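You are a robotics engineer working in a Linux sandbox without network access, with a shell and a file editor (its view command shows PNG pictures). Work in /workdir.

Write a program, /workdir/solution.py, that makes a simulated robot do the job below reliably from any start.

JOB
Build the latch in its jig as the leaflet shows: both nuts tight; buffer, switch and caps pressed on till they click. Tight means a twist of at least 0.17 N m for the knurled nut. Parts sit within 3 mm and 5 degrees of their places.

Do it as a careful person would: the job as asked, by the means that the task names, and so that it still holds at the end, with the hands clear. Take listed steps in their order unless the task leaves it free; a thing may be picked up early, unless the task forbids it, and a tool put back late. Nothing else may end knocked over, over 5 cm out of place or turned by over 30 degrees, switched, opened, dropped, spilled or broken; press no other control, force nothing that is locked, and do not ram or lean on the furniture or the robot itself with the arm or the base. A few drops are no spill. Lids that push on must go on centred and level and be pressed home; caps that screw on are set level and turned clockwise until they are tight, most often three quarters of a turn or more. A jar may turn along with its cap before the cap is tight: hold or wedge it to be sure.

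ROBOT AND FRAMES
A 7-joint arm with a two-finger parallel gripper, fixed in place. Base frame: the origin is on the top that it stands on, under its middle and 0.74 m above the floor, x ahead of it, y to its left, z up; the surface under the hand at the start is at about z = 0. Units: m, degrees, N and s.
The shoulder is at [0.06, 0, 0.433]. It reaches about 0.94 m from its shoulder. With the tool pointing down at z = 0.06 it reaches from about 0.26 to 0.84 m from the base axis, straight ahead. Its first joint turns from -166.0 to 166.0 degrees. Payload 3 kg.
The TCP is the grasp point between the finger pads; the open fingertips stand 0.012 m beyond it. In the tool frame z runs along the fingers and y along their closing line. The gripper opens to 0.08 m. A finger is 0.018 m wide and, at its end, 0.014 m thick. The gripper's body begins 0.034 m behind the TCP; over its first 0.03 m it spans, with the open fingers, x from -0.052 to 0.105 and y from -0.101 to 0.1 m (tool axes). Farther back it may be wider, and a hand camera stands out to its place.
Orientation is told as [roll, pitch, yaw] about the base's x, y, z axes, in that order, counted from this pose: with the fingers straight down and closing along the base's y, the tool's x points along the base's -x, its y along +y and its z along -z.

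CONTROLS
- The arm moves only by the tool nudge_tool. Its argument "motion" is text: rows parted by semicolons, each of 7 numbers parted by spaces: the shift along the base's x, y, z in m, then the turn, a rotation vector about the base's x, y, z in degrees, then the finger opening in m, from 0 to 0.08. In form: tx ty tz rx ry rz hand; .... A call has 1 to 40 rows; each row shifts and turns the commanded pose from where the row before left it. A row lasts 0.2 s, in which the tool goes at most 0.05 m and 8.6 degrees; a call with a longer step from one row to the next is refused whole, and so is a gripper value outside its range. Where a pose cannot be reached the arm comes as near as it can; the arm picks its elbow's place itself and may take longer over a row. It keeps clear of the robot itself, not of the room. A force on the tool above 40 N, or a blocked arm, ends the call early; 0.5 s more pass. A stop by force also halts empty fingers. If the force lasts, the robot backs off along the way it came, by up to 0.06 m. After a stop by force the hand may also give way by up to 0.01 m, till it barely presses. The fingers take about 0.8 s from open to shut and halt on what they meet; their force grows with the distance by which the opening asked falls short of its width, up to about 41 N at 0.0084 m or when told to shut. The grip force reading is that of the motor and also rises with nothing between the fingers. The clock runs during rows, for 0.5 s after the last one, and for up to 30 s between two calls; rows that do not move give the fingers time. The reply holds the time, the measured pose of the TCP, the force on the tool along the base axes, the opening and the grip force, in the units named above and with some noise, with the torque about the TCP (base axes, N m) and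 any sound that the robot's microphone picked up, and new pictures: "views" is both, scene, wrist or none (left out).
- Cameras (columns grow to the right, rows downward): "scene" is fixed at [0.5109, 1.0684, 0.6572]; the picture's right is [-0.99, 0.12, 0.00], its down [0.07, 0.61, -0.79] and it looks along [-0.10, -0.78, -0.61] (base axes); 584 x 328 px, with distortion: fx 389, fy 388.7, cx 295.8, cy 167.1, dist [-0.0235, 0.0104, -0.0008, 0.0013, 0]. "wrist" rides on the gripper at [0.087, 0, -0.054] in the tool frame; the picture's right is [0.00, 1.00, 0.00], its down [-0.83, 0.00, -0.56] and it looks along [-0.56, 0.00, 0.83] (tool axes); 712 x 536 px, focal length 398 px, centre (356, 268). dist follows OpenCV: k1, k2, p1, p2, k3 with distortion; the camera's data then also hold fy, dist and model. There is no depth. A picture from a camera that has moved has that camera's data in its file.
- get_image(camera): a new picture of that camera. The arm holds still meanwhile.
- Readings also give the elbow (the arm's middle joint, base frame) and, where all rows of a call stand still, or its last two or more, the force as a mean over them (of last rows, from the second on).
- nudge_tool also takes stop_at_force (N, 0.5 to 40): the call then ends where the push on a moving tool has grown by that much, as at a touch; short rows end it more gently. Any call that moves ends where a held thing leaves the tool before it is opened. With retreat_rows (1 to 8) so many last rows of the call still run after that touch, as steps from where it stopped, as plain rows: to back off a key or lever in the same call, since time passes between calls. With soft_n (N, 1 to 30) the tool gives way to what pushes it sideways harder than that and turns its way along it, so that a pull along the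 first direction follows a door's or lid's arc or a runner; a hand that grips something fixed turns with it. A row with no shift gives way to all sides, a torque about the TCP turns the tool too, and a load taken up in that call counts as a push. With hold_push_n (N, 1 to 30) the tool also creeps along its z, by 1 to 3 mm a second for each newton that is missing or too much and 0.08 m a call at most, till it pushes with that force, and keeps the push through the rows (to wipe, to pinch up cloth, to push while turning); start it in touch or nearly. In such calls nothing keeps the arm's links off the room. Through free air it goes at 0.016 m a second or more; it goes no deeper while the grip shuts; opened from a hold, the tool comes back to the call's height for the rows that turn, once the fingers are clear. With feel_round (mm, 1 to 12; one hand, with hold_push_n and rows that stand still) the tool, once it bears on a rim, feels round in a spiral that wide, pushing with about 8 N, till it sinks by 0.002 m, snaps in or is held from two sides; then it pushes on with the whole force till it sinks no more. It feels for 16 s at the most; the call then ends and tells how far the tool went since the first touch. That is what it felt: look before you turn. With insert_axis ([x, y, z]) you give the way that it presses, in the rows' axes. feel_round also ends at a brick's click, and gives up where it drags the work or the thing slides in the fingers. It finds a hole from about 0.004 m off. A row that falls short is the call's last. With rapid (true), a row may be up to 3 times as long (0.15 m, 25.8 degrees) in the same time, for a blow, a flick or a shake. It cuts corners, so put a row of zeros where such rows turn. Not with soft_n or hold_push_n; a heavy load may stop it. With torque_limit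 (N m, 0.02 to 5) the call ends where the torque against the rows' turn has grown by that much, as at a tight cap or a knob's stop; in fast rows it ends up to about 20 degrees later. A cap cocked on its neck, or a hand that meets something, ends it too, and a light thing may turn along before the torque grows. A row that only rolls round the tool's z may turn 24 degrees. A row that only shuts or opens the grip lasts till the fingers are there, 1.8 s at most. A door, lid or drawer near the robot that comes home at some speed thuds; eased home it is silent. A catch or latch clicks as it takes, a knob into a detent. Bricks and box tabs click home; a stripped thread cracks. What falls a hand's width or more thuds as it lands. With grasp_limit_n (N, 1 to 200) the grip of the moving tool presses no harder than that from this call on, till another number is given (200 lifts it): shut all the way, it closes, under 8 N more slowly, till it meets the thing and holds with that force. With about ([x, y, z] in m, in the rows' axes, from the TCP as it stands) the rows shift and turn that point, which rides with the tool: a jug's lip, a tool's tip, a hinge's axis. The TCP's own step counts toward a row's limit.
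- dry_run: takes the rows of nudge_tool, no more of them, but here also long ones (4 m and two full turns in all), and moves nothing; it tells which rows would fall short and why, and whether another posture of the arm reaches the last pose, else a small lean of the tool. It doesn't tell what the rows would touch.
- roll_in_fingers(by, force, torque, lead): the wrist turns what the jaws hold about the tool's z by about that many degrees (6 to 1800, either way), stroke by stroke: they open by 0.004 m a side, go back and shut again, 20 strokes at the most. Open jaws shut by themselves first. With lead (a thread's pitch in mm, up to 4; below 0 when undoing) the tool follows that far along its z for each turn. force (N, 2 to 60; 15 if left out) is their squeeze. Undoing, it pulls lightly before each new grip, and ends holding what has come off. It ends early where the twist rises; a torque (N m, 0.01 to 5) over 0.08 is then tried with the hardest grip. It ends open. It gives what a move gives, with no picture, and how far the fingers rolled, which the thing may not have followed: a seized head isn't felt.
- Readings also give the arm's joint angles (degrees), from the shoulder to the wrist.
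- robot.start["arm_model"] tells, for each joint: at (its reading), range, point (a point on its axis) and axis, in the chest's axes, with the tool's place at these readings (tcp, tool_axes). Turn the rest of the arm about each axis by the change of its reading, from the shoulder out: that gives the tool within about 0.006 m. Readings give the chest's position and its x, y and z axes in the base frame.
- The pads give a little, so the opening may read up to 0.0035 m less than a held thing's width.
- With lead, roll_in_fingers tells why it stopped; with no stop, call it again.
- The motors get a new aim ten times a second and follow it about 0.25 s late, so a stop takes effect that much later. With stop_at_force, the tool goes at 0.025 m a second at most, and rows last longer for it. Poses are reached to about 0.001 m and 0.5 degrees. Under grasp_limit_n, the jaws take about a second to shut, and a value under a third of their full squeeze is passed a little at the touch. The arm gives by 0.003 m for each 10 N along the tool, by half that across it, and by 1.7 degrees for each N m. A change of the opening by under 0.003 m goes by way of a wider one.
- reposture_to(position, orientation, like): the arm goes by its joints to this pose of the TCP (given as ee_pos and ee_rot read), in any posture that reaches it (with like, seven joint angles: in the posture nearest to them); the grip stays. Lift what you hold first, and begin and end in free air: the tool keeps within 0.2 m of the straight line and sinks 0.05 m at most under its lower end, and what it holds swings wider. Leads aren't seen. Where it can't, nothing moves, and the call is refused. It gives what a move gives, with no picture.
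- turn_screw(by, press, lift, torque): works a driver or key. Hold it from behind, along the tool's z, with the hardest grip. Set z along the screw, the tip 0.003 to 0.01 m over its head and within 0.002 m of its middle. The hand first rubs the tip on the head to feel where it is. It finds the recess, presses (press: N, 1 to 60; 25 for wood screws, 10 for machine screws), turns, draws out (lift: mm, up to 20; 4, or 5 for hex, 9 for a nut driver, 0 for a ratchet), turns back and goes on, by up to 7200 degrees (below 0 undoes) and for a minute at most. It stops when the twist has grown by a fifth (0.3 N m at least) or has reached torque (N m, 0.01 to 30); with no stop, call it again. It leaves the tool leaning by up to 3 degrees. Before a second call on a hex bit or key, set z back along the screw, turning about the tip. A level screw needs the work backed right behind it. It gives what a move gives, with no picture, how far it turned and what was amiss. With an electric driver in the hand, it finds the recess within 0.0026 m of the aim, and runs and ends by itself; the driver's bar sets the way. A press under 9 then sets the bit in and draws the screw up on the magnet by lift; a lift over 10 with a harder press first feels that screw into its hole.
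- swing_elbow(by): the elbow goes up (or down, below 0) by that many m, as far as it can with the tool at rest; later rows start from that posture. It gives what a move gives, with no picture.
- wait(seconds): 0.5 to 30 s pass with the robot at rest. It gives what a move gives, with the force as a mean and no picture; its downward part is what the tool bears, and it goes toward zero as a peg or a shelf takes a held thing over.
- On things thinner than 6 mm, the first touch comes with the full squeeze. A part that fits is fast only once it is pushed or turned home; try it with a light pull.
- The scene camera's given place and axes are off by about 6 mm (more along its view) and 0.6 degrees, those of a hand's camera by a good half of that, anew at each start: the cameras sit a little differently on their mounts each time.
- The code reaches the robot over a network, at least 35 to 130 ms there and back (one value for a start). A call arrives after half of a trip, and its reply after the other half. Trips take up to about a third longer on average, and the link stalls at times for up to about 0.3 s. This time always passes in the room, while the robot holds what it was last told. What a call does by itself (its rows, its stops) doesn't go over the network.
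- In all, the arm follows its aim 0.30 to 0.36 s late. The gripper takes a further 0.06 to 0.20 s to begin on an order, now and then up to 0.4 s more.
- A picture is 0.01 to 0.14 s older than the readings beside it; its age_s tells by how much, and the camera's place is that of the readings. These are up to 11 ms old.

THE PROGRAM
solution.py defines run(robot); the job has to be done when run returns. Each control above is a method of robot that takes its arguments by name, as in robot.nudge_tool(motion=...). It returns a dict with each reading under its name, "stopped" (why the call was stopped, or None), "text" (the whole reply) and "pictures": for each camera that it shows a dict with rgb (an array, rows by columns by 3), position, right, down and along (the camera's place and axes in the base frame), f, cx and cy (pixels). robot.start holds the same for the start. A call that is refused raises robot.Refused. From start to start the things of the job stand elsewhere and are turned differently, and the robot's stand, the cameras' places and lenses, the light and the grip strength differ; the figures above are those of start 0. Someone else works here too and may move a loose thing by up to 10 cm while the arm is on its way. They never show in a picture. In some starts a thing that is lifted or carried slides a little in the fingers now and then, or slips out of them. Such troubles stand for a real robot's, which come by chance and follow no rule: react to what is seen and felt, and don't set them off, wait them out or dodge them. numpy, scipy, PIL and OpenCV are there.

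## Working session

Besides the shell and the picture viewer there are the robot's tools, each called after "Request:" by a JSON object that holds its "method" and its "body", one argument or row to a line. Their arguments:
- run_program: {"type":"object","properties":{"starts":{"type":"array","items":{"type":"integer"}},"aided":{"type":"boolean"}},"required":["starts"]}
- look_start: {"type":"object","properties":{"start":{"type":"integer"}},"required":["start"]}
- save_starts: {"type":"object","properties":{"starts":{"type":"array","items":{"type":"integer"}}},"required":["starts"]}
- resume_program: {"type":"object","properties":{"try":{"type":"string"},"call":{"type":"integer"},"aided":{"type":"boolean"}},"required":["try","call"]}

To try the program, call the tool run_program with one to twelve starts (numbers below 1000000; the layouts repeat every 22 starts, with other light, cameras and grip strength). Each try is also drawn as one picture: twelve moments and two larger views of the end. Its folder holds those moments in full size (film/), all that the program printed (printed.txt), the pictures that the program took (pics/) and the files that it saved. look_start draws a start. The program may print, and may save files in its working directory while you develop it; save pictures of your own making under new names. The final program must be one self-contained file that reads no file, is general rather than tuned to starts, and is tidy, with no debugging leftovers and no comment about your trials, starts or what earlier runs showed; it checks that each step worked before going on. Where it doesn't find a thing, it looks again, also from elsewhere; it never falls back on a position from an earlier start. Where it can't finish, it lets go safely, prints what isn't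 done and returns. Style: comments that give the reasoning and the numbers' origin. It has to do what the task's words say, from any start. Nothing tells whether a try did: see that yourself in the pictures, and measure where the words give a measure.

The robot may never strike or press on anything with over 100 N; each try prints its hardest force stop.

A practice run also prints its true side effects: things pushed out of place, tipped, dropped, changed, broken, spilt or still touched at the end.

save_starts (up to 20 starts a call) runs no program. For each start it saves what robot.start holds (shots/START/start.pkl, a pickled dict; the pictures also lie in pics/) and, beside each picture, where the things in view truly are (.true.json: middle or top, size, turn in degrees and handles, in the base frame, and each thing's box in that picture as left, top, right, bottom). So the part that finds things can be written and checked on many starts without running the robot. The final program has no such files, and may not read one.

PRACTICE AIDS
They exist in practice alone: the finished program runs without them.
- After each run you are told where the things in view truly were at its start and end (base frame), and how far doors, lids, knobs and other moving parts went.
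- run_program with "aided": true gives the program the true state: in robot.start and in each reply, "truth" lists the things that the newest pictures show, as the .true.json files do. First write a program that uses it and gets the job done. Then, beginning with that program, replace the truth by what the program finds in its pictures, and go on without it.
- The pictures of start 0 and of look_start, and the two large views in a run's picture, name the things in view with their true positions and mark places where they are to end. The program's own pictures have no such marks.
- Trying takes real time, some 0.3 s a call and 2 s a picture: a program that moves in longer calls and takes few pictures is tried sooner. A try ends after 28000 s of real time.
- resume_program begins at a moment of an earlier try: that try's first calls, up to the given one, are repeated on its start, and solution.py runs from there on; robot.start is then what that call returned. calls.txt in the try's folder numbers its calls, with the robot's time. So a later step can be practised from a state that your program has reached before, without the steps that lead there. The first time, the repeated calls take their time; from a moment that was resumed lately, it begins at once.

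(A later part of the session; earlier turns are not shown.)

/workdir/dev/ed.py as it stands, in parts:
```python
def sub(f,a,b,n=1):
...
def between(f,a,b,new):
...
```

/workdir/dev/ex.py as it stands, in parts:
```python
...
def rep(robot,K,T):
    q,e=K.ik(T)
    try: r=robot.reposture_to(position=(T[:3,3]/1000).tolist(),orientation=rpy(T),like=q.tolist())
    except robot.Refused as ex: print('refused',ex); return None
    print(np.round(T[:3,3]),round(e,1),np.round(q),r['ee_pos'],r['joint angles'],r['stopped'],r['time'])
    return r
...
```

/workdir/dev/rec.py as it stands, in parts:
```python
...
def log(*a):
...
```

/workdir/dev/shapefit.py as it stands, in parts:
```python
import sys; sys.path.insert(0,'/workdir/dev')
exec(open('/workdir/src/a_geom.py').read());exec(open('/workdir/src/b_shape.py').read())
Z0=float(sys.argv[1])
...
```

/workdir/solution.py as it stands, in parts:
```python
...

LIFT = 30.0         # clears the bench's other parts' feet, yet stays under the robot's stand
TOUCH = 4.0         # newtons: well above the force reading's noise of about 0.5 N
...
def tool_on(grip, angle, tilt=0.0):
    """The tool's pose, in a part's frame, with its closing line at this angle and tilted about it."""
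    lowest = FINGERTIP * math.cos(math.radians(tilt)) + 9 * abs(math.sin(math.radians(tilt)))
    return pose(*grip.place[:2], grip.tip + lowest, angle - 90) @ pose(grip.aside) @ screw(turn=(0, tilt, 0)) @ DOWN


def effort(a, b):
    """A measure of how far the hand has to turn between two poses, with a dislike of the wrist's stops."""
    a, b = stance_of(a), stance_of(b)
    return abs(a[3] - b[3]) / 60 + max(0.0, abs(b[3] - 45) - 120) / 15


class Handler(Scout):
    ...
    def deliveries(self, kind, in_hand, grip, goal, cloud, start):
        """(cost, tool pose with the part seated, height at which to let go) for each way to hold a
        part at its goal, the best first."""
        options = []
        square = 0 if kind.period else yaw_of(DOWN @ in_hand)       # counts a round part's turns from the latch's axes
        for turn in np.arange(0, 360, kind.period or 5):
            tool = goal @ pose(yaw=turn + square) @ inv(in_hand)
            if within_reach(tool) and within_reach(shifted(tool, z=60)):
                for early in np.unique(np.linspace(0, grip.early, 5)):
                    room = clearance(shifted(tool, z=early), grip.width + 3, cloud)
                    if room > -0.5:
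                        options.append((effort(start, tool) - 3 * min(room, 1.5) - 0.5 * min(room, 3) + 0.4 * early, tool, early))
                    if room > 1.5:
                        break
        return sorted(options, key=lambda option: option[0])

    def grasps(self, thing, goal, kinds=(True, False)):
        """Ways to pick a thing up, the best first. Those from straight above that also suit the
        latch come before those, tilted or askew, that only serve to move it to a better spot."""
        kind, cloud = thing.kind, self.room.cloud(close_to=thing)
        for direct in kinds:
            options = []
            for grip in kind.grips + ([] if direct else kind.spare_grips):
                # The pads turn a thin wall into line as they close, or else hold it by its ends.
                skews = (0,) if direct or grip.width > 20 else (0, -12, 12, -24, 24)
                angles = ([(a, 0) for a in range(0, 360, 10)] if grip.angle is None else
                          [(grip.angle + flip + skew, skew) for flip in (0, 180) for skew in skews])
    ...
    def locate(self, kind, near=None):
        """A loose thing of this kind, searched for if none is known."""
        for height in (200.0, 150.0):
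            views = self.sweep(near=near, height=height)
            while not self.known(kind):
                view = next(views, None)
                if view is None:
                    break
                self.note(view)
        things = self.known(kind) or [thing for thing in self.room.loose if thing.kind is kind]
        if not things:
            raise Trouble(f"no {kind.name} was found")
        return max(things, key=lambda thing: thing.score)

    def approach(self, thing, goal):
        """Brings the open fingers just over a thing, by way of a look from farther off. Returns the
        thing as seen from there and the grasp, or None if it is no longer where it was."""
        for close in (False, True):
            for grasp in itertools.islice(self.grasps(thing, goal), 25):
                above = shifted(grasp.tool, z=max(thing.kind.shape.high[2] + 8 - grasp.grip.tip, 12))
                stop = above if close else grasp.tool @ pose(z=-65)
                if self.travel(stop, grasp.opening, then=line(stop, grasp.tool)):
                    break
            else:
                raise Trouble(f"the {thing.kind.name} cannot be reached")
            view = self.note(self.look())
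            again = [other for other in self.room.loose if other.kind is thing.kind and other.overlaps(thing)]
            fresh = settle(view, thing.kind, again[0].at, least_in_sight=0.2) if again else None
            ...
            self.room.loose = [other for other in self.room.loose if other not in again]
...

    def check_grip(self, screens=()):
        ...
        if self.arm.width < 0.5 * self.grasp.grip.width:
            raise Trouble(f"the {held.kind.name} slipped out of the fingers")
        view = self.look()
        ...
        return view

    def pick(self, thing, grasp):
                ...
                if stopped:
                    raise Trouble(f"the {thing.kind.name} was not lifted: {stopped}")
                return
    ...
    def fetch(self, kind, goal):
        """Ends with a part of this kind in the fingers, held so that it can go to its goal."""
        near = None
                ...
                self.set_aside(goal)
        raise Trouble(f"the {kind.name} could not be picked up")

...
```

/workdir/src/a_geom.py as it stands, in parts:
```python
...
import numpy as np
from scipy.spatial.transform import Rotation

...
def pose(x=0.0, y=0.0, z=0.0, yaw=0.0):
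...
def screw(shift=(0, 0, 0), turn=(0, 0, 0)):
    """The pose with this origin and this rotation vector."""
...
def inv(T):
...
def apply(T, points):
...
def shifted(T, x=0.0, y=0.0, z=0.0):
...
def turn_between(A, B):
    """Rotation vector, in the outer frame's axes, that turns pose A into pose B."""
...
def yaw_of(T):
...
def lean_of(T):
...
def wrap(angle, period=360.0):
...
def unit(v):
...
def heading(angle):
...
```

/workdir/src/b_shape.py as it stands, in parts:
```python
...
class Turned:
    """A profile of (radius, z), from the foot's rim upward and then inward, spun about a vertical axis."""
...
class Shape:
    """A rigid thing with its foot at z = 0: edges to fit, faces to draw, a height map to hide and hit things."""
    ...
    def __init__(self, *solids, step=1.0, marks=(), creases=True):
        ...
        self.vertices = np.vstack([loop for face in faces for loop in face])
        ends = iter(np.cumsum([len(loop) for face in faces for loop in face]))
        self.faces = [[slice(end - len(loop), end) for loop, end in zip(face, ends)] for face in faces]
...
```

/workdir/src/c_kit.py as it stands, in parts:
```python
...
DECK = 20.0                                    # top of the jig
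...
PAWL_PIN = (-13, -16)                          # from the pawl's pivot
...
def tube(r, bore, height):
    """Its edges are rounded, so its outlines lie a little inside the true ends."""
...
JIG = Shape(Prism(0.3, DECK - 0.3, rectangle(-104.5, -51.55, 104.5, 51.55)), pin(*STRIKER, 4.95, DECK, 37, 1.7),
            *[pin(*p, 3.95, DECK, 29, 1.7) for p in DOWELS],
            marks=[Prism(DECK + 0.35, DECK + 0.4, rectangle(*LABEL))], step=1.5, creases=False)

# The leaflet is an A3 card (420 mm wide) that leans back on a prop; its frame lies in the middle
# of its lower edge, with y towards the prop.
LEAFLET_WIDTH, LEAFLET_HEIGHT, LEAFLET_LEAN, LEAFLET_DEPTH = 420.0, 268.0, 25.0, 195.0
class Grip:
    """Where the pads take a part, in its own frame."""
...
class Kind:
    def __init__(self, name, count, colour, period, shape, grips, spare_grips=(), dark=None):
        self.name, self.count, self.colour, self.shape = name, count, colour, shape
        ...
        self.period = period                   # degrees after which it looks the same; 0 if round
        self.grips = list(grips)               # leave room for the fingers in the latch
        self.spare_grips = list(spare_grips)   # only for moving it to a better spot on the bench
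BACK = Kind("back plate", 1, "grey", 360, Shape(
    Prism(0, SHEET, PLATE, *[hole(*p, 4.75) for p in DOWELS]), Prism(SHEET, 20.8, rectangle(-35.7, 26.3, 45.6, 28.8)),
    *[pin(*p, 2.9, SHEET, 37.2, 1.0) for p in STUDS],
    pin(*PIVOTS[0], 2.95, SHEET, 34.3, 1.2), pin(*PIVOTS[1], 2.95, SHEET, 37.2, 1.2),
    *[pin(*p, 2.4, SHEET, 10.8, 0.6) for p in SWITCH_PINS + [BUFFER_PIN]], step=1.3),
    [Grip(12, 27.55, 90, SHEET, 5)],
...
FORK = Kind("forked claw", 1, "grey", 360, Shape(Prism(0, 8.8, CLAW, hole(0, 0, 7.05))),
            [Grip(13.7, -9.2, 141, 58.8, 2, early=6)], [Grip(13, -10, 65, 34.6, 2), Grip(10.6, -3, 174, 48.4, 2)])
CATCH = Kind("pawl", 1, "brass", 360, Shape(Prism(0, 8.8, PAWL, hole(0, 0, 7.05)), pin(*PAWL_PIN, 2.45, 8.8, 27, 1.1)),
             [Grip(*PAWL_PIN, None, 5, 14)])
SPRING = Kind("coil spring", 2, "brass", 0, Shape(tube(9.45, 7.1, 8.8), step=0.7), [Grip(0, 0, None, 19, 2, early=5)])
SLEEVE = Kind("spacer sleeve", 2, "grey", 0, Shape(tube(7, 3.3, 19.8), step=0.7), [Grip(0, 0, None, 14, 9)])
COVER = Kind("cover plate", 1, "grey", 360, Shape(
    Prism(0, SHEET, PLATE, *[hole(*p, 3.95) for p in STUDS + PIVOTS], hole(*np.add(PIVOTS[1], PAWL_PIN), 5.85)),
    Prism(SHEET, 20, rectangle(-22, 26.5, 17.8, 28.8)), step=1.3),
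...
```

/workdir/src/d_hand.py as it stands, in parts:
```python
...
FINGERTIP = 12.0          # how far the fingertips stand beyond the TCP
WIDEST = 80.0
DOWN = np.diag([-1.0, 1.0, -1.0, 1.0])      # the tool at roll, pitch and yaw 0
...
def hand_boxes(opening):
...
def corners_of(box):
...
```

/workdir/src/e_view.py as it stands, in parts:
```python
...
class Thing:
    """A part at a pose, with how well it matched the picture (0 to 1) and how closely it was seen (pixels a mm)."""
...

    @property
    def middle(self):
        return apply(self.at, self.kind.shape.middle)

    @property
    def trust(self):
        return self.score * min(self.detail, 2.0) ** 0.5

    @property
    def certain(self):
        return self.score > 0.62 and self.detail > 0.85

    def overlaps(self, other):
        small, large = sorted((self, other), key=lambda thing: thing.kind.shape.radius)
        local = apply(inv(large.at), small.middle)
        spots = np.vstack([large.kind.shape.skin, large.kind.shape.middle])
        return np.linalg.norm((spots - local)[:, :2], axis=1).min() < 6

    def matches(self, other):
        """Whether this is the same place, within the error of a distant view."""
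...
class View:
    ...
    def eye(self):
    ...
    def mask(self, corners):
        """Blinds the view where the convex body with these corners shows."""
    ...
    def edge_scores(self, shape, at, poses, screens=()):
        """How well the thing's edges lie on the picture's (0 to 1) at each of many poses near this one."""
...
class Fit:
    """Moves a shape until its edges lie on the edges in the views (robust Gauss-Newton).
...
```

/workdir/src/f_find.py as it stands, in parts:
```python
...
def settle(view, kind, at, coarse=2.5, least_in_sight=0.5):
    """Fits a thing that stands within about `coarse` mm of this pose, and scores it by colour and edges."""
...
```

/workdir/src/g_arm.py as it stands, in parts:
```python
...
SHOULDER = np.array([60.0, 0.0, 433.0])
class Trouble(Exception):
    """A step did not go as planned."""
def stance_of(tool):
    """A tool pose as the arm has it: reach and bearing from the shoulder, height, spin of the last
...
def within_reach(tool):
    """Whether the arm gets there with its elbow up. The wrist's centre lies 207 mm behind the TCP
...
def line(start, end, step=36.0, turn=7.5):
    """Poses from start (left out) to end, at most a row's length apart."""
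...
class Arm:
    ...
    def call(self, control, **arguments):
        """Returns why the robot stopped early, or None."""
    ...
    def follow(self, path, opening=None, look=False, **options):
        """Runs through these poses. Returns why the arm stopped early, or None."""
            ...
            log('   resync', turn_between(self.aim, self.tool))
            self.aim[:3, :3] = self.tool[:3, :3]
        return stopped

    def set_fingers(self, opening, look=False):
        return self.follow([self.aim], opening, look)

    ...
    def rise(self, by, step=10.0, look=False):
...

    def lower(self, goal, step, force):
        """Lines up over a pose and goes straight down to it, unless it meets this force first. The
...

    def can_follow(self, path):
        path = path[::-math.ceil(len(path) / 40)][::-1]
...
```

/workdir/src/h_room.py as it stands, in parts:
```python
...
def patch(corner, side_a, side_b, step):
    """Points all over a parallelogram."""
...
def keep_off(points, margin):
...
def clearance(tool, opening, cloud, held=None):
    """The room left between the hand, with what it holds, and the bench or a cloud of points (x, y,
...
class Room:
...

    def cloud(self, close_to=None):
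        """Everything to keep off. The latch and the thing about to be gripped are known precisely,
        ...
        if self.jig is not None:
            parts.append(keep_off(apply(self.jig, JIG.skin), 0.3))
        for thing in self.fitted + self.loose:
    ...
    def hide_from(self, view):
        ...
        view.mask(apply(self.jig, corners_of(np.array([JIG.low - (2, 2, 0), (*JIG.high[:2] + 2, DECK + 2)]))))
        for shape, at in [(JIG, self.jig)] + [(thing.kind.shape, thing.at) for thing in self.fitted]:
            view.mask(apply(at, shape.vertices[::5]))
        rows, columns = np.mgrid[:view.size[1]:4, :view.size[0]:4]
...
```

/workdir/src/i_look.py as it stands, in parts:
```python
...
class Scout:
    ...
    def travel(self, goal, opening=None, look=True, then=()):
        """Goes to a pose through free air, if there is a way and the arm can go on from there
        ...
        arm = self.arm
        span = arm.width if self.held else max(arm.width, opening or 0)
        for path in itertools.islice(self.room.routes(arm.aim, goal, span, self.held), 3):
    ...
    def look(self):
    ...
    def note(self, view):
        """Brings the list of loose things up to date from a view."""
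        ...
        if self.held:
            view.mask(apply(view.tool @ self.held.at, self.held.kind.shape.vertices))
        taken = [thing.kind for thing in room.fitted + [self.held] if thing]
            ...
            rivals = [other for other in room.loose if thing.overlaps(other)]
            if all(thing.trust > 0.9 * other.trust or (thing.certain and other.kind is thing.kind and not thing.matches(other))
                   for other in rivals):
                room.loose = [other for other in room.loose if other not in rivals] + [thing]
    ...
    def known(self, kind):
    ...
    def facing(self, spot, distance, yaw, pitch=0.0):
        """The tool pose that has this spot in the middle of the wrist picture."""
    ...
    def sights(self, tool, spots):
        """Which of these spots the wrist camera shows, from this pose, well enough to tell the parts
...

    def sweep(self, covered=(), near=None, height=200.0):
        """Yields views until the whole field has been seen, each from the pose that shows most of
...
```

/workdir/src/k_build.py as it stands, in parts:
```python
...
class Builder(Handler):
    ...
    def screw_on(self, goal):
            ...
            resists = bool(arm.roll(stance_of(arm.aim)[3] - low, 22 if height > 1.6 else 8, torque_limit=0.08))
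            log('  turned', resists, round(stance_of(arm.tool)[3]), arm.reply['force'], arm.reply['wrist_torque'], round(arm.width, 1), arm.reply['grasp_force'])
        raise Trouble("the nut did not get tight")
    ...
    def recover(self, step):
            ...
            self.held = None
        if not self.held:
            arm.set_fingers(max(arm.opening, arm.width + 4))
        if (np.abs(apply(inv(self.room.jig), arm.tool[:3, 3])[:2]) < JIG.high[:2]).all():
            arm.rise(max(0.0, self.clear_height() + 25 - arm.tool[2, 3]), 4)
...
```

```bash
cd /workdir; python3 - <<'E'
import re,glob,numpy as np
for f in sorted(glob.glob('runs/019*/log.txt')):
    Q=[eval(m) for m in re.findall(r'\[(?:-?[\d.]+, ){6}-?[\d.]+\]',open(f).read())]
    Q=np.array(Q);print(f[5:16],len(Q),'q3',Q[:,2].min(),Q[:,2].max(),'q5',Q[:,4].min(),Q[:,4].max(),'q6',Q[:,5].min(),'q7',Q[:,6].min(),Q[:,6].max())
E
grep -E "twist|stroke h|turned|first" runs/019_start23/log.txt | cut -c1-130 | head -42; grep -h "placed" runs/019*/log.txt | awk '{for(i=1;i<=NF;i++) if($i=="support") print $3,$4,$(i+1)}' | sort | awk '{k=$1" "$2; a[k]=a[k]" "$3} END{for(k in a) print k":"a[k]}' | cut -c1-150
```

```text
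019_start23 80 q3 -26.4 48.1 q5 -98.3 20.5 q6 -25.6 q7 -140.2 87.0
019_start24 19 q3 -8.0 27.3 q5 -58.0 19.9 q6 6.3 q7 -89.9 65.1
019_start25 125 q3 5.1 33.2 q5 -61.4 7.3 q6 8.9 q7 -68.2 88.5
019_start29 79 q3 -27.5 36.9 q5 -110.5 26.3 q6 -21.4 q7 -138.5 86.1
019_start30 75 q3 -16.4 28.8 q5 -124.5 42.3 q6 -18.2 q7 -139.0 64.6
019_start31 79 q3 -15.6 33.4 q5 -104.9 29.9 q6 -24.9 q7 -147.1 87.0
019_start33 116 q3 -8.3 35.2 q5 -123.1 43.4 q6 -7.1 q7 -123.6 82.9
019_start35 132 q3 -37.4 64.7 q5 -83.2 122.1 q6 -18.4 q7 -97.1 55.4
019_start38 2 q3 -1.5 -1.0 q5 1.1 1.4 q6 27.2 q7 -1.2 -1.1
019_start40 94 q3 -25.4 157.9 q5 -110.5 46.9 q6 -19.6 q7 -120.5 96.1
019_start41 99 q3 -22.7 142.4 q5 -95.0 105.2 q6 -24.5 q7 -145.5 94.9
019_start43 2 q3 5.4 5.8 q5 -10.0 -9.4 q6 17.9 q7 2.5 3.8
[253] first -90 180 5.9 [0.7, 3.9, -2.8] [0.02, 0.02, 0.01]
[256] stroke height 5.89 off [-1.12  0.6   6.1 ] 533.3 [16.9, 50.0, 39.8, 123.5, -66.6, 32.1, -135.8]
[260]   turned False -90 [1.5, -0.3, -0.1] [0.02, 0.01, 0.01] 24.1 14.3
[263] stroke height 4.89 off [-0.32  0.6   5.8 ] 546.3 [16.9, 50.1, 39.8, 123.4, -66.7, 32.2, -135.5]
[267]   turned False -90 [-2.3, -1.9, -0.7] [0.03, 0.0, 0.01] 24.4 14.5
[270] stroke height 3.49 off [1.48 0.   5.2 ] 559.2 [16.8, 50.2, 39.8, 123.2, -66.9, 32.4, -135.4]
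[274]   turned False -90 [-4.5, 1.8, 0.5] [-0.01, 0.05, 0.04] 24.2 14.6
[277] stroke height 2.99 off [0.78 0.   4.2 ] 573.7 [16.6, 50.4, 39.8, 123.2, -66.9, 32.2, -135.6]
[281]   turned False -90 [-4.9, 2.2, -0.9] [0.03, 0.08, 0.02] 24.1 15.0
[284] stroke height 2.19 off [0.88 0.3  3.1 ] 587.5 [17.0, 50.4, 39.5, 123.0, -67.0, 32.2, -135.5]
[288]   turned False -90 [-4.3, -0.2, 0.2] [0.06, -0.01, 0.04] 23.9 14.7
[291] stroke height 1.69 off [ 1.48 -0.7   2.  ] 600.9 [17.0, 50.5, 39.3, 123.0, -67.1, 32.1, -135.5]
[295]   turned False -90 [-6.0, 0.6, 1.5] [0.03, 0.05, 0.01] 23.9 14.4
[298] stroke height 0.69 off [0.98 0.3  2.  ] 614.8 [17.0, 50.7, 39.4, 122.9, -67.0, 32.1, -135.5]
[302]   turned False -90 [-2.8, 1.9, -0.3] [0.02, 0.02, 0.03] 24.0 14.5
[305] stroke height 0.09 off [-0.02 -0.6   1.2 ] 632.0 [16.9, 50.8, 39.5, 123.1, -67.8, 32.2, -134.9]
[309]   turned True 105 [1.3, 0.2, 1.0] [-0.03, 0.01, -0.08] 23.9 14.4
[312] stroke height -0.21 off [-0.42  0.2   0.2 ] 642.2 [16.7, 51.3, 39.9, 122.8, -68.2, 32.6, -134.8]
[315]    twist [-0.02, 0.02, 0.13] [0.1, -1.1, 0.2] 177.1
[316]    twist [0.04, -0.06, 0.04] [-0.9, 1.5, 0.5] 174.3
[317]    twist [-0.01, 0.01, 0.08] [-0.2, 0.9, -0.1] 171.4
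[318]    twist [-0.03, -0.01, -0.01] [1.6, 1.2, -0.1] 168.1
[319]    twist [-0.02, 0.01, 0.08] [-0.3, -0.6, 0.6] 165.0
[320]    twist [0.0, 0.0, 0.11] [0.6, -0.1, 0.0] 162.2
[321]    twist [0.03, 0.0, 0.16] [0.0, -0.4, -0.3] 159.3
[322]    twist [-0.04, -0.06, 0.13] [1.6, -0.1, 0.1] 156.4
[323]    twist [0.0, 0.01, 0.18] [0.9, 0.2, -0.1] 153.4
[324]    twist [0.0, 0.0, 0.18] [0.7, -0.4, 0.5] 150.7
[325]    twist [-0.01, -0.03, 0.21] [0.8, 0.9, -0.3] 147.5
[326]    twist [-0.03, -0.03, 0.2] [-0.2, -0.6, 0.5] 144.7
[327]    twist [-0.01, 0.0, 0.2] [-0.3, -0.6, -0.6] 141.6
[328]    twist [0.03, -0.04, 0.16] [-0.5, -0.6, 0.6] 138.2
[329]    twist [0.01, 0.02, 0.16] [0.5, -0.9, 0.0] 135.4
[330]    twist [0.0, -0.04, 0.12] [-0.3, -0.6, -0.8] 132.0
[331]    twist [0.01, 0.01, 0.1] [0.1, -0.1, 0.6] 129.2
[332]    twist [-0.02, 0.02, 0.07] [-0.3, 0.1, 0.0] 126.0
[333]    twist [0.07, 0.06, 0.03] [-0.8, 1.9, 0.2] 123.1
[334]    twist [0.02, 0.0, 0.08] [-0.4, 0.7, -0.1] 120.2
[335]    twist [-0.01, -0.02, 0.16] [0.6, 0.4, 0.1] 117.2
[336]    twist [-0.01, -0.04, 0.23] [0.4, 0.0, -0.1] 114.5
[337]    twist [0.01, -0.01, 0.23] [-0.4, 1.0, 0.7] 111.4
[338]    twist [-0.01, 0.03, 0.18] [0.4, 0.6, 0.3] 108.3
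knurled nut: 0.67 0.75 0.76 0.76 0.78 0.8 0.8
forked claw: 0.51 0.52 0.57 0.63 0.72 0.75 0.77 0.81 0.85
sensor switch: 0.79 0.8 0.82 0.85 0.88 0.88 0.88 0.88 0.9 0.92
pawl [0.18: 0.94
push cap: 0.94 0.94 0.97 0.97 0.99 1.0
spacer sleeve: 0.74 0.74 0.8 0.85 0.88 0.92 0.96 0.96 0.97 0.98 0.98 0.98
pawl [-0.31: 0.86
pawl [: 0.82
rubber buffer: 0.96 0.97 0.98 0.99 0.99 0.99 1.0 1.0 1.0 1.0
pawl [-0.08: 0.85
release lever: 0.81 0.86 0.87
cover plate: 0.65 0.66 0.75 0.77 0.81
pawl [-0.46: 0.84
coil spring: 0.73 0.76 0.79 0.8 0.81 0.82 0.82 0.85 0.87 0.88 0.89 0.89 0.91 0.91
back plate: 0.81 0.82 0.83 0.85 0.88 0.89 0.89 0.9 0.91 0.93
pawl [0.42: 0.81
flanged bush: 0.68 0.7 0.74 0.76 0.76 0.78 0.79 0.79 0.79 0.81 0.82 0.82 0.84 0.85 0.86 0.87 0.89 0.9 0.95 0.95
pawl [0.25: 0.93
```

```bash
cd /workdir; for s in 40 35; do grep -E "approach|over" runs/019_start$s/log.txt | python3 -c "
import sys,re
for l in sys.stdin:
    m=re.findall(r'\[(?:-?[\d.]+, ){6}-?[\d.]+\]',l)
    if m and abs(eval(m[0])[2])>42: print(l[:22],re.findall(r'\[ ?[\d.]+ +[-\d. ]+\]',l)[0],m[0])
" | head -14; done; cat dev/kin.py | head -40
```

```text
[330] approach spacer  [556.67  38.82  21.    91.18   0.     0.  ] [-8.5, 54.0, 43.9, 116.2, -64.4, 38.5, -50.7]
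[364] approach spacer  [556.94  38.79  21.    91.21   0.     0.  ] [-115.3, -42.9, 157.6, 119.2, 38.0, 25.0, -117.5]
[396] approach spacer  [553.25  39.03  21.    90.97  -0.    -0.  ] [-115.3, -42.0, 157.9, 120.1, 37.5, 24.8, -117.4]
[430] approach spacer  [557.06  38.8   21.    91.2    0.     0.  ] [-113.9, -42.9, 156.2, 119.4, 39.4, 25.5, -118.8]
[465] approach spacer  [555.55  38.88  21.    91.12  -0.     0.  ] [-113.7, -42.8, 156.4, 119.6, 39.6, 25.5, -118.6]
[499] approach spacer  [553.03  39.    21.    91.    -0.    -0.  ] [-114.1, -42.5, 156.8, 119.9, 38.6, 25.2, -118.1]
[531] approach spacer  [553.23  39.01  21.    90.99  -0.     0.  ] [-115.1, -42.2, 157.7, 120.2, 38.3, 24.9, -118.1]
[568] approach spacer  [553.42  38.98  21.    91.02   0.    -0.  ] [-113.2, -42.6, 156.0, 119.9, 39.8, 25.6, -118.9]
[602] approach spacer  [553.4  39.   21.   91.   -0.    0. ] [-111.9, -43.2, 154.5, 119.4, 41.5, 26.7, -119.9]
[632] approach spacer  [553.49  38.98  21.    91.02  -0.     0.  ] [-115.5, -42.1, 157.8, 120.0, 38.0, 25.1, -118.2]
[783] approach spacer  [556.3   38.83  21.    91.17  -0.     0.  ] [-11.0, 56.3, 47.0, 115.6, -66.7, 41.5, -50.4]
[815] approach spacer  [553.24  38.99  21.    91.01   0.    -0.  ] [-114.8, -42.4, 157.2, 119.7, 38.1, 25.3, -118.0]
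[943] approach spacer  [553.85  38.97  21.    91.03  -0.     0.  ] [-113.1, -43.1, 155.7, 119.4, 40.9, 26.1, -120.2]
[978] approach spacer  [553.32  39.    21.    91.    -0.    -0.  ] [-114.7, -42.1, 157.2, 120.1, 38.4, 25.4, -118.3]
[378] approach spacer  [232.89  71.03  24.     8.97  -5.92  37.54] [13.9, 47.1, 47.6, 143.8, -51.4, 60.7, 32.8]
[389] approach spacer  [232.65  71.07  24.     8.93  -5.9   37.54] [8.3, 52.0, 51.8, 143.3, -56.5, 64.9, 36.1]
[391] approach spacer  [232.73  70.81  24.     9.19  -6.07  37.51] [9.2, 53.7, 44.7, 146.4, -63.6, 59.8, 39.0]
[399] approach spacer  [232.74  70.96  24.     9.04  -5.97  37.53] [4.1, 56.6, 54.4, 142.9, -60.6, 69.0, 38.2]
[401] approach spacer  [232.75  70.85  24.     9.15  -6.05  37.52] [3.9, 58.5, 47.9, 146.0, -68.0, 64.9, 41.2]
[409] approach spacer  [232.45  71.03  24.     8.97  -5.92  37.54] [0.4, 61.2, 56.8, 142.4, -64.2, 73.3, 40.1]
[411] approach spacer  [232.72  70.81  24.     9.19  -6.07  37.51] [0.4, 62.0, 50.0, 145.7, -70.8, 68.8, 42.4]
[420] approach spacer  [232.67  70.93  24.     9.07  -5.99  37.52] [-1.9, 65.2, 58.7, 141.7, -66.6, 77.4, 41.4]
[422] approach spacer  [232.75  70.83  24.     9.17  -6.06  37.51] [-3.0, 66.7, 52.4, 145.0, -73.7, 73.8, 43.8]
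[430] approach spacer  [232.75  71.01  24.     8.99  -5.94  37.53] [-4.8, 69.9, 60.3, 141.4, -69.7, 81.7, 42.9]
[432] approach spacer  [232.73  70.83  24.     9.17  -6.06  37.51] [-6.4, 70.6, 54.4, 144.9, -76.1, 78.3, 44.6]
[441] approach spacer  [232.85  71.03  24.     8.97  -5.92  37.54] [-7.0, 74.0, 61.9, 141.1, -72.3, 85.4, 44.3]
[443] approach spacer  [232.7   70.83  24.     9.17  -6.05  37.51] [-8.9, 73.6, 55.3, 145.0, -78.5, 81.2, 45.5]
[450] approach spacer  [232.66  70.85  24.     9.15  -6.05  37.52] [-6.9, 73.5, 62.2, 141.3, -71.6, 85.4, 44.1]
import sys,pickle
exec(open('/workdir/src/a_geom.py').read())
class Kin:
    def __init__(s,start):
        m=start['arm_model'];s.q0=np.array(m['at']);s.rng=np.array(m['range'])
        ch=np.array(start['chest position'])*1000
        s.pt=np.array(m['point'])*1000+ch;s.ax=unit(np.array(m['axis']))
        s.T0=np.eye(4);s.T0[:3,:3]=np.array(m['tool_axes']).T;s.T0[:3,3]=np.array(m['tcp'])*1000+ch
    def fk(s,q):
        T=np.eye(4);P=[];A=[]
        for p,a,d in zip(s.pt,s.ax,q-s.q0):
            P.append(apply(T,p));A.append(T[:3,:3]@a)
            S=screw(turn=a*d);S[:3,3]=p-S[:3,:3]@p;T=T@S
        return T@s.T0,np.array(P),np.array(A)
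    def ik(s,T,yawrel=None):
        az=math.degrees(math.atan2(T[1,3],T[0,3]-60))
        yaw=math.degrees(math.atan2(-T[0,1],T[1,1]))
        q=np.array([az,35,0,115,0,30,wrap(az-yaw+45)-45])
        for it in range(40):
            F,P,A=s.fk(q)
            e=np.r_[T[:3,3]-F[:3,3],np.radians(turn_between(F,T))*300]
            J=np.vstack([np.cross(A,F[:3,3]-P).T,A.T*300]);J[:,2]=0
            d=np.degrees(J.T@np.linalg.solve(J@J.T+100*np.eye(6),e))
            q=np.clip(q+d*min(1,20/np.abs(d).max()),s.rng[:,0]+2,s.rng[:,1]-2)
            if np.linalg.norm(e)<0.2:break
        return q,np.linalg.norm(e)
DOWN=np.diag([-1.,1,-1,1])
def tool(x,y,z,yaw,pitch=0): return pose(x,y,z,yaw)@screw(turn=(0,pitch,0))@DOWN
if __name__=='__main__':
    np.set_printoptions(precision=1,suppress=True,linewidth=150)
    k=Kin(pickle.load(open('/workdir/shots/0/start.pkl','rb')))
    print(k.fk(np.array([24.9, 32.6, 7.7, 131.8, -15.5, 15.9, 80.0]))[0][:3,3],k.fk(np.array([60.7, 76.3, -55.7, 93.6, 97.2, 78.7, 37.2]))[0][:3,3])
    for x,p in [(180,0),(180,20),(180,30),(180,45),(220,0),(220,20),(260,0),(300,0),(400,0),(500,0),(700,0),(800,0),(840,0),(860,0),(860,-10),(900,-10),(900,-20),(900,-30),(950,-35)]:
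        q,e=k.ik(tool(x,0,14,0,p));print(x,p,q,round(e,1),k.fk(q)[1][[3,5,6]][:,[0,2]].ravel())
```

```bash
cd /workdir; cp -r src /workdir/dev/src_019; python3 - <<'E'
exec(open('dev/ed.py').read())
sub('a_geom.py',"from scipy.spatial.transform import Rotation","from scipy.spatial import ConvexHull, cKDTree\nfrom scipy.spatial.transform import Rotation")
sub('b_shape.py',"""        ends = iter(np.cumsum""","""        self.hull = self.vertices[ConvexHull(self.vertices).vertices]
        ends = iter(np.cumsum""")
sub('c_kit.py',"""
# The leaflet is an A3""","""BOLTS = Shape(*[Turned(x, y, (7.5, DECK), (7.5, DECK + 1.5), (5.8, DECK + 1.5), (5.8, DECK + 7), (0, DECK + 7))
                for x in (-92, 92) for y in (-39, 39)], step=1.5)

# The leaflet is an A3""")
sub('c_kit.py',"""spare_grips=(), dark=None):""","""spare_grips=(), dark=None, reversible=False):""")
sub('c_kit.py',"""        self.grips = list(grips) ""","""        self.reversible = reversible           # whether it is the same upside down
        self.grips = list(grips) """)
sub('c_kit.py',"""[Grip(13.7, -9.2, 141, 58.8, 2, early=6)], [Grip(13, -10, 65, 34.6, 2), Grip(10.6, -3, 174, 48.4, 2)])""",
"""[Grip(13.7, -9.2, 141, 58.8, 2, early=6)],
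            [Grip(*place, 2) for place in ((13, -10, 65, 34.6), (10.6, -3, 174, 48.4), (12.7, -12.6, 12, 46),
                                           (19.3, -13, 48, 37.5), (-2.5, -0.2, 60, 32.3), (28.8, -13.1, 84, 33.4),
                                           (1.1, -9.8, 108, 45.6), (14.9, -6.7, 156, 57.2))])""")
sub('c_kit.py',"""[Grip(*PAWL_PIN, None, 5, 14)])""","""[Grip(*PAWL_PIN, None, 5, 14)],
             [Grip(-4.4, -10.6, 36, 43.5, 2), Grip(4.2, 0.1, 108, 25.9, 2), Grip(-8.2, -7.3, 132, 23.1, 2)])""")
sub('c_kit.py',"""SPRING = Kind("coil spring", 2, "brass", 0, Shape(tube(9.45, 7.1, 8.8), step=0.7), [Grip(0, 0, None, 19, 2, early=5)])
SLEEVE = Kind("spacer sleeve", 2, "grey", 0, Shape(tube(7, 3.3, 19.8), step=0.7), [Grip(0, 0, None, 14, 9)])""",
"""SPRING = Kind("coil spring", 2, "brass", 0, Shape(tube(9.45, 7.1, 8.8), step=0.7),
              [Grip(0, 0, None, 19, 2, early=5)], reversible=True)
SLEEVE = Kind("spacer sleeve", 2, "grey", 0, Shape(tube(7, 3.3, 19.8), step=0.7),
              [Grip(0, 0, None, 14, 9)], reversible=True)""")

sub('e_view.py','''    @property
    def trust(self):''','''    @property
    def corners(self):
        return apply(self.at, self.kind.shape.hull)

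    @property
    def stands(self):
        """Whether it stands upright on the bench."""
        return lean_of(self.at) < 1 and abs(self.at[2, 3]) < 0.5

    @property
    def trust(self):''')
sub('e_view.py','''        local = apply(inv(large.at), small.middle)
        spots = np.vstack([large.kind.shape.skin, large.kind.shape.middle])
        return np.linalg.norm((spots - local)[:, :2], axis=1).min() < 6''','''        spots = np.vstack([apply(large.at, large.kind.shape.skin), large.middle])
        return np.linalg.norm((spots - small.middle)[:, :2], axis=1).min() < 6''')

sub('g_arm.py','''            self.aim[:3, :3] = self.tool[:3, :3]
        return stopped
''','''            self.aim[:3, :3] = self.tool[:3, :3]
        if stopped and "left the tool" in stopped:
            raise Trouble("a part slipped out of the fingers")
        return stopped
''')
between('g_arm.py','    def lower(self','    def can_follow','''    def lower(self, goal, step, force, back=(0, 0, 1)):
        """Lines up with a pose, in the direction `back` from it, and goes straight to it, unless it
        meets this force first. The stop comes a third of a second late, so each millimetre of step
        adds about 5 N to the touch."""
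        goal = shifted(goal, *(self.aim - self.tool)[:3, 3])
        over = shifted(goal, *np.multiply(back, (self.aim - goal)[:3, 3] @ back - 1))
        return self.follow(line(self.aim, over, step, 2) + line(over, goal, step), stop_at_force=force)

    def raise_elbow(self):
        """Over many moves the elbow drifts to one side, where it would come near the room."""
        if abs(self.reply["joint angles"][2]) > 35:
            log('elbow before', self.reply['joint angles'], self.tool[:3, 3])
            self.call("swing_elbow", by=0.3)
            log('elbow after', self.reply['joint angles'], self.tool[:3, 3])
            self.aim = shifted(self.aim, *np.rint((self.tool - self.aim)[:3, 3]))

''')

sub('h_room.py','''            parts.append(keep_off(apply(self.jig, JIG.skin), 0.3))''','''            parts.append(keep_off(apply(self.jig, np.vstack([JIG.skin, BOLTS.skin])), 0.3))''')
sub('h_room.py','''    def cloud(self, close_to=None):''','''    def latch(self, but=None):
        """The shapes and poses of the jig and of what has been put together in it."""
        return [(thing.kind.shape, thing.at) for thing in self.fitted if thing is not but] + [(JIG, self.jig), (BOLTS, self.jig)]

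    def over_jig(self, place, margin=0.0):
        return (np.abs(apply(inv(self.jig), place)[..., :2]) < JIG.high[:2] + margin).all(-1)

    def clear_height(self):
        """The level at which a part's foot passes over the latch as it stands."""
        return 12 + max(apply(at, shape.high)[2] for shape, at in self.latch())

    def cloud(self, close_to=None):''')
sub('h_room.py','''        for shape, at in [(JIG, self.jig)] + [(thing.kind.shape, thing.at) for thing in self.fitted]:
            view.mask(apply(at, shape.vertices[::5]))''','''        for shape, at in self.latch() + [(thing.kind.shape, thing.at) for thing in self.loose if not thing.stands]:
            view.mask(apply(at, shape.hull))''')

sub('i_look.py','''        span = arm.width if''','''        if not self.held:
            arm.raise_elbow()
        span = arm.width if''')
sub('i_look.py','''view.mask(apply(view.tool @ self.held.at, self.held.kind.shape.vertices))''','''view.mask(apply(view.tool, self.held.corners))''')
sub('i_look.py','''            if all(thing.trust > 0.9 * other.trust or (thing.certain and other.kind is thing.kind and not thing.matches(other))
                   for other in rivals):''','''            if all(other.stands and (thing.trust > 0.9 * other.trust or
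                                     thing.certain and other.kind is thing.kind and not thing.matches(other))
                   for other in rivals):''')
sub('i_look.py','''    def sweep(self, covered''','''    def look_round(self, spot):
        """Close views of a spot from three sides, or from as many as the room allows."""
        bearing, cloud, views = stance_of(pose(*spot) @ DOWN)[1], self.room.cloud(), []
        for side in (-65, 45, 155)[::1 if stance_of(self.arm.tool)[3] < 45 else -1]:
            for aside, distance, pitch in itertools.product((0, 25, -25, 45, -45), (190, 240), (12, 30, -5)):
                tool = self.facing(spot, distance, bearing + side + aside, pitch)
                if (within_reach(tool) and clearance(tool, WIDEST, cloud) > 10
                        and (self.room.over_jig(spot, 15) or self.sights(tool, spot[None])[0]) and self.travel(tool, WIDEST)):
                    views.append(self.look())
                    break
        return views

    def sweep(self, covered''')
E
cat > src/j_handle.py <<'E'
# ---------------------------------------------------------------------------------------------
# Picking up and putting down
# ---------------------------------------------------------------------------------------------

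LIFT = 30.0         # clears the bench's other parts' feet, yet stays under the robot's stand
TOUCH = 4.0         # newtons: well above the force reading's noise of about 0.5 N
# Tilts about the closing line. Beyond them the camera, or the box opposite it, would touch the bench.
TILTS = (0, -12, 12, -22, 22, -28, 30, 38, 46)
TOPPLED = 35.0      # a part that leans more than this cannot be taken from its own "above"


class Grasp:
    """A way to take a part: the grip, the tool's pose and the angle by which the closing line is askew."""

    def __init__(self, grip, tool, skew=0.0):
        self.grip, self.tool, self.skew = grip, tool, skew
        self.opening = WIDEST
        self.direct = False         # whether the part can go into the latch held like this


def tool_on(grip, angle, tilt=0.0):
    """The tool's pose, in a part's frame, with its closing line at this angle and tilted about it."""
    lowest = FINGERTIP * math.cos(math.radians(tilt)) + 9 * abs(math.sin(math.radians(tilt)))
    return pose(*grip.place[:2], grip.tip + lowest, angle - 90) @ pose(grip.aside) @ screw(turn=(0, tilt, 0)) @ DOWN


def grasps_from_above(thing, grip, straight):
    """(cost, grasp) for a part that is about upright."""
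    # The pads turn a thin wall into line as they close, or else hold it by its ends.
    skews = (0,) if straight or grip.width > 20 else (0, -12, 12, -24, 24)
    angles = ([(a, 0) for a in range(0, 360, 10)] if grip.angle is None else
              [(grip.angle + flip + skew, skew) for flip in (0, 180) for skew in skews])
    for (angle, skew), tilt in itertools.product(angles, (0,) if straight else TILTS):
        yield abs(tilt) / 10 + abs(skew) / 5, Grasp(grip, thing.at @ tool_on(grip, angle, tilt), skew)


def grasps_from_aside(thing, grip):
    """(cost, grasp) for a toppled part. With the closing line about level, tilting the hand about it
    one way to pick and the other way to put down turns the part by up to 74 degrees."""
    waist = apply(thing.at, grip.place + (0, 0, (grip.tip + thing.kind.shape.high[2]) / 2))
    level = math.degrees(math.atan2(-thing.at[2, 0], thing.at[2, 1]))
    for angle in level + np.arange(0, 360, 15) if grip.angle is None else (grip.angle, grip.angle + 180):
        across = thing.at[:3, :3] @ heading(angle)
        slope = math.degrees(math.asin(np.clip(across[2], -1, 1)))
        frame = pose(*waist, math.degrees(math.atan2(across[1], across[0])) - 90) @ screw(turn=(slope, 0, 0))
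        for tilt in TILTS if abs(slope) < 32 else ():
            tool = frame @ screw(turn=(0, tilt, 0)) @ DOWN
            # The nearer the waist comes to the pads' corner, the lower the hand may go, and the worse it holds.
            for x, z in itertools.product((0, -4, 4), (3, 6, 9)):
                grasp = Grasp(grip, tool @ pose(-x, 0, -z))
                lean = lean_of(set_down(thing.kind, inv(grasp.tool) @ thing.at, grip.width))
                yield lean / 4 + abs(slope) / 6 + abs(x) / 4 + z / 3, grasp


def set_down(kind, in_hand, opening):
    """The pose, on the bench at the origin, in which the hand can leave a part most nearly upright."""
    tool = inv(in_hand)
    axis = unit(np.cross((0, 0, 1), np.cross(tool[:3, 1], (0, 0, 1))))
    pads, body = (np.vstack([corners_of(box) for box in boxes]) for boxes in np.split(hand_boxes(opening), [2]))
    poses = [screw(turn=turn * axis) for turn in sorted(range(-180, 180, 4), key=lambda turn: abs(wrap(turn, 180 if kind.reversible else 360)))]
    ups = np.array([at[2, :3] for at in poses])
    foot = (kind.shape.hull @ ups.T).min(0)
    room = np.minimum((apply(tool, pads) @ ups.T).min(0) - 0.5, (apply(tool, body) @ ups.T).min(0) - 4) - foot
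    i = np.argmax((room > 0) * 2 + (ups @ tool[:3, 2] < -0.6))
    at = shifted(poses[i], z=-foot[i])
    return shifted(at, *-apply(at, kind.shape.middle)[:2])


def effort(a, b):
    """A measure of how far the hand has to turn between two poses, with a dislike of the wrist's stops."""
    a, b = stance_of(a), stance_of(b)
    return abs(a[3] - b[3]) / 60 + max(0.0, abs(b[3] - 45) - 120) / 15


class Handler(Scout):
    grasp = None        # how the held part was taken
    doubt = None        # where a part fell, or was not found as expected

    def deliveries(self, kind, in_hand, grip, goal, cloud, start):
        """(cost, tool pose with the part seated, height at which to let go) for each way to hold a
        part at its goal, the best first."""
        options = []
        square = 0 if kind.period else yaw_of(DOWN @ in_hand)       # counts a round part's turns from the latch's axes
        for turn in np.arange(0, 360, kind.period or 5):
            tool = goal @ pose(yaw=turn + square) @ inv(in_hand)
            if within_reach(tool) and within_reach(shifted(tool, z=60)):
                for early in np.unique(np.linspace(0, grip.early, 5)):
                    room = clearance(shifted(tool, z=early), grip.width + 3, cloud)
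                    if room > -0.5:
                        options.append((effort(start, tool) - 3 * min(room, 1.5) - 0.5 * min(room, 3) + 0.4 * early, tool, early))
                    if room > 1.5:
                        break
        return sorted(options, key=lambda option: option[0])

    def grasps(self, thing, goal, ways=(True, False)):
        """Ways to pick a thing up, the best first. Those from straight above that also suit the
        latch come before those that only serve to move it to a better spot or to stand it up."""
        kind, cloud, lean = thing.kind, self.room.cloud(close_to=thing), lean_of(thing.at)
        for direct in ways if lean < 8 else (False,):
            options = []
            for grip in kind.grips + ([] if direct else kind.spare_grips):
                onward = None
                for cost, grasp in grasps_from_above(thing, grip, direct) if lean < TOPPLED else grasps_from_aside(thing, grip):
                    tool, grasp.direct = grasp.tool, direct
                    if not within_reach(tool):
                        continue
                    cost += effort(self.arm.tool, tool) + 2 * (grip not in kind.grips)
                    if direct:
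                        if kind.period or onward is None:
                            onward = self.deliveries(kind, inv(tool) @ thing.at, grip, goal, cloud, tool)
                        if not onward:
                            continue
                        cost += onward[0][0]
                    passed = [tool @ pose(z=-12), shifted(tool, z=LIFT / 2), shifted(tool, z=LIFT)]
                    for play in (8, 4):
                        grasp.opening = grip.width + play + 0.4 * abs(grasp.skew)
                        room = clearance(tool, grasp.opening, cloud)
                        if (room > 0 and all(clearance(other, grasp.opening, cloud) > 0 for other in passed)
                                and (lean < TOPPLED or clearance(tool, grip.width + 1.5, cloud) > 0)):
                            options.append((cost - 1.5 * min(room, 2) - play / 2, grasp))
                            break
            yield from (grasp for _, grasp in sorted(options, key=lambda option: option[0]))

    def examine(self, kind, place):
        for view in self.look_round(place):
            self.note(view)

    def locate(self, kind):
        """A loose thing of this kind, searched for if none is known."""
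        near, self.doubt = self.doubt, None
        if near is not None:
            self.examine(kind, near)
        for height in (200.0,):
            views = self.sweep(near=near, height=height)
            while not self.known(kind):
                view = next(views, None)
                if view is None:
                    break
                self.note(view)
        things = self.known(kind) or [thing for thing in self.room.loose if thing.kind is kind]
        if not things:
            raise Trouble(f"no {kind.name} was found")
        return max(things, key=lambda thing: thing.score)

    def see_again(self, thing):
        """Measures a thing's place anew, or forgets it and returns False if it is no longer there."""
        room, kind, view = self.room, thing.kind, self.look()
        if thing.stands:
            self.note(view)
            again = [other for other in room.loose if other.kind is kind and other.overlaps(thing)]
            room.loose = [other for other in room.loose if other not in again]
            fresh = settle(view, kind, again[0].at, least_in_sight=0.2) if again else Thing(kind, thing.at, 0.0)
            # Of the turns in which it looks the same, the one nearest to the former is kept.
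            turn = yaw_of(inv(thing.at) @ fresh.at)
            at, score = fresh.at @ pose(yaw=(wrap(turn, kind.period) if kind.period else 0) - turn), fresh.score
        else:
            room.loose.remove(thing)
            fit = Fit([view], kind.shape, thing.at, (1.5, 1.5, 0.2, 1, 1, 4), reaches=(5, 3, 2, 2), screens=room.latch())
            at, score = fit.at, fit.support + 0.1
        log('  seen', kind.name, apply(at, kind.shape.middle) - thing.middle, turn_between(thing.at, at), round(score, 2))
        if score > 0.55:
            thing.at, thing.score, thing.detail = at, score, 2.0
            room.loose.append(thing)
        return score > 0.55

    def approach(self, thing, goal):
        """Brings the open fingers just before a thing, by way of a look from farther off. Returns
        the grasp, or None if the thing is no longer where it was."""
        for close in (False, True):
            for grasp in itertools.islice(self.grasps(thing, goal), 25):
                tips = apply(grasp.tool, [(x, 0, FINGERTIP) for x in (-9, 9)])[:, 2].min()
                back = max((thing.corners[:, 2].max() + 8 - tips) / -grasp.tool[2, 2], 12)
                stop = grasp.tool @ pose(z=-back if close else -65)
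                if self.travel(stop, grasp.opening, then=line(stop, grasp.tool)):
                    break
            else:
                raise Trouble(f"the {thing.kind.name} cannot be reached")
            log('approach', thing.kind.name, close, grasp.direct, stance_of(grasp.tool), grasp.grip.width, grasp.opening, self.arm.reply['joint angles'])
            before = Thing(thing.kind, thing.at)
            if not self.see_again(thing):
                return None
        grasp.tool = thing.at @ inv(before.at) @ grasp.tool
        return grasp if thing.matches(before) else None

    def check_grip(self, screens=()):
        """Measures how the part sits in the fingers now. Returns the view, or None if the part is not
        made out. A shift along the line of sight hardly shows, so a plain slide down the pads is the
        preferred explanation."""
        held, shape = self.held, self.held.kind.shape
        if self.arm.width < 0.5 * self.grasp.grip.width:
            raise Trouble(f"the {held.kind.name} slipped out of the fingers")
        view = self.look()
        step = min(1.0, math.degrees(0.5 / shape.radius))
        turns = np.arange(-round(15 / step), round(15 / step) + 1) * step
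        slips = np.array(list(itertools.product(np.arange(-1.5, 1.6, 0.5), np.arange(-4, 10, 0.25), turns)))
        moves = np.tile(np.eye(4), (len(slips), 1, 1))
        moves[:, :3, :3] = Rotation.from_euler("y", slips[:, 2:], degrees=True).as_matrix()
        moves[:, ::2, 3] = slips[:, :2]
        poses = view.tool @ moves @ held.at
        best = np.argmax(view.edge_scores(shape, view.tool @ held.at, poses, screens) - np.abs(slips) @ (0.04, 0.002, 0.005))
        fit = Fit([view], shape, poses[best], (0.015 * shape.radius, 0.5, 1, 0.7, 0.7, 2 if held.kind.period else 0),
                  frame=view.tool, reaches=(2.5, 2, 1.5), screens=screens)
        log('  grip', round(self.arm.width, 1), slips[best], 'moved', (inv(view.tool) @ fit.at @ inv(held.at))[:3, 3], turn_between(held.at, inv(view.tool) @ fit.at), round(fit.support, 2))
        if fit.support < 0.4:
            return None
        held.at = inv(view.tool) @ fit.at
        return view

    def pick(self, thing, grasp):
        """Grips a thing and lifts it, unless the fingers meet something on their way or shut on nothing."""
        arm, room, grip, start = self.arm, self.room, grasp.grip, self.arm.aim
        room.loose.remove(thing)
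        if not arm.lower(grasp.tool, 3, TOUCH, back=-grasp.tool[:3, 2]):
            arm.set_fingers(0, look=True)
            if arm.width > 0.6 * grip.width:
                # While it still rests where it was, one picture tells just how the pads have taken it.
                view, place = self.look(), apply(thing.at, grip.place + (0, 0, grip.tip))
                centred = place - view.tool[:3, 1] * apply(inv(view.tool), place)[1] * (1, 1, 0)
                starts = [pose(*centred, share * grasp.skew) @ pose(*-place) @ thing.at for share in (1, 0.5, 0)]
                slack = (2, 2, 0, 0, 0, 4 if thing.kind.period else 0) if thing.stands else (2, 2, 0.5, 2, 2, 6)
                fit = max((Fit([view], thing.kind.shape, at, slack, reaches=reaches, screens=room.latch())
                           for at in starts for reaches in ((3, 2, 2), (8, 6, 4, 3, 2, 2))), key=lambda fit: fit.support)
                self.held, self.grasp = Thing(thing.kind, inv(view.tool) @ (fit.at if fit.support > 0.4 else starts[0])), grasp
                log('shut', round(arm.width, 1), grip.width, arm.reply['grasp_force'], arm.reply['force'], 'middle', self.held.middle, 'moved', apply(fit.at, grip.place) - apply(thing.at, grip.place), turn_between(thing.at, fit.at), round(fit.support, 2))
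                stopped = arm.rise(room.clear_height() - thing.corners[:, 2].min() if room.over_jig(place) else LIFT)
                if stopped:
                    raise Trouble(f"the {thing.kind.name} was not lifted: {stopped}")
                return
            arm.set_fingers(grasp.opening)
        log('MISSED', thing.kind.name, (arm.tool - grasp.tool)[:3, 3], arm.width)
        arm.follow(line(arm.aim, start, 10))

    def fetch(self, kind, goal):
        """Ends with a part of this kind in the fingers, held so that it can go to its goal."""
        for _ in range(8):
            thing = self.locate(kind)
            grasp = self.approach(thing, goal)
            if grasp:
                self.pick(thing, grasp)
            if not self.held:
                self.doubt = thing.middle
            # The back plate seldom finds room on the full bench, but the empty jig has room for any grasp.
            elif grasp.direct or kind is BACK and self.deliveries(kind, self.held.at, grasp.grip, goal, self.room.cloud(), grasp.tool):
                return
            else:
                self.set_aside(goal)
        raise Trouble(f"the {kind.name} could not be picked up")

    def free_places(self, kind, rest):
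        """Poses like `rest` on the bench with room all round the part, the handiest first."""
        room, arm = self.room, self.arm
        cloud = room.cloud()
        taken = cKDTree(cloud[cloud[:, 2] < 150, :2])
        spots = apply(room.jig, patch((-350, -250, 0), (700, 0, 0), (0, 330, 0), 20))
        reach = np.linalg.norm(spots[:, :2] - SHOULDER[:2], axis=1)
        spots, reach = (values[(reach > 320) & (reach < 700)] for values in (spots, reach))
        cost = np.linalg.norm(spots - arm.tool[:3, 3], axis=1) + 2 * np.abs(reach - 480)
        outline = apply(rest, kind.shape.skin[::math.ceil(len(kind.shape.skin) / 150)])
        now, options = yaw_of(arm.tool @ inv(rest @ inv(self.held.at))), []
        for turn in range(-180, 180, 30):
            gaps = taken.query(spots[:, None, :2] + apply(pose(yaw=now + turn), outline)[:, :2])[0].min(1)
            options += [(cost[i] - 8 * min(gaps[i], 50) + abs(turn) / 2, pose(*spots[i], now + turn) @ rest)
                        for i in np.flatnonzero((gaps > 12) & ~room.over_jig(spots))]
        return [at for _, at in sorted(options, key=lambda option: option[0])]

    def set_aside(self, goal=None):
        """Stands the held part on a free spot of the bench, as upright as the hand can; given its goal,
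        so that it can be taken there from straight above."""
        arm, held, cloud, opening = self.arm, self.held, self.room.cloud(), self.grasp.opening
        rest = set_down(held.kind, held.at, opening)
        upright = lean_of(rest) < 1
        places = self.free_places(held.kind, rest)
        for choosy, at in itertools.chain(zip(itertools.repeat(upright and goal is not None), places[:300:3]),
                                          zip(itertools.repeat(False), places[::3])):
            thing, tool = Thing(held.kind, at, detail=2.0), at @ inv(held.at)
            if (within_reach(tool) and clearance(tool, opening, cloud) > -1
                    and (not choosy or next(self.grasps(thing, goal, [True]), None))
                    and self.travel(shifted(tool, z=LIFT), then=[tool])):
                break
        else:
            raise Trouble(f"there is no room to put the {held.kind.name} down")
        sure = self.check_grip() and upright
        tool = (at if sure else tool @ held.at) @ inv(held.at)
        tool = shifted(tool, z=-apply(tool, held.corners)[:, 2].min())
        if not arm.lower(shifted(tool, z=4), 3, TOUCH):
            arm.lower(shifted(tool, z=-8), 1, TOUCH)
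        log('aside', held.kind.name, 'lean', round(lean_of(rest)), stance_of(tool), (arm.tool - tool)[:3, 3], arm.reply['force'])
        self.let_go(opening, thing.corners[:, 2].max() + 15)
        if sure:
            self.room.loose.append(thing)
        else:
            self.doubt = thing.middle

    def let_go(self, opening, rise, look=False):
        self.held = None
        self.arm.set_fingers(opening)
        self.arm.rise(4, 2)
        self.arm.rise(rise, look=look)
E
```

```text
(no output)
```

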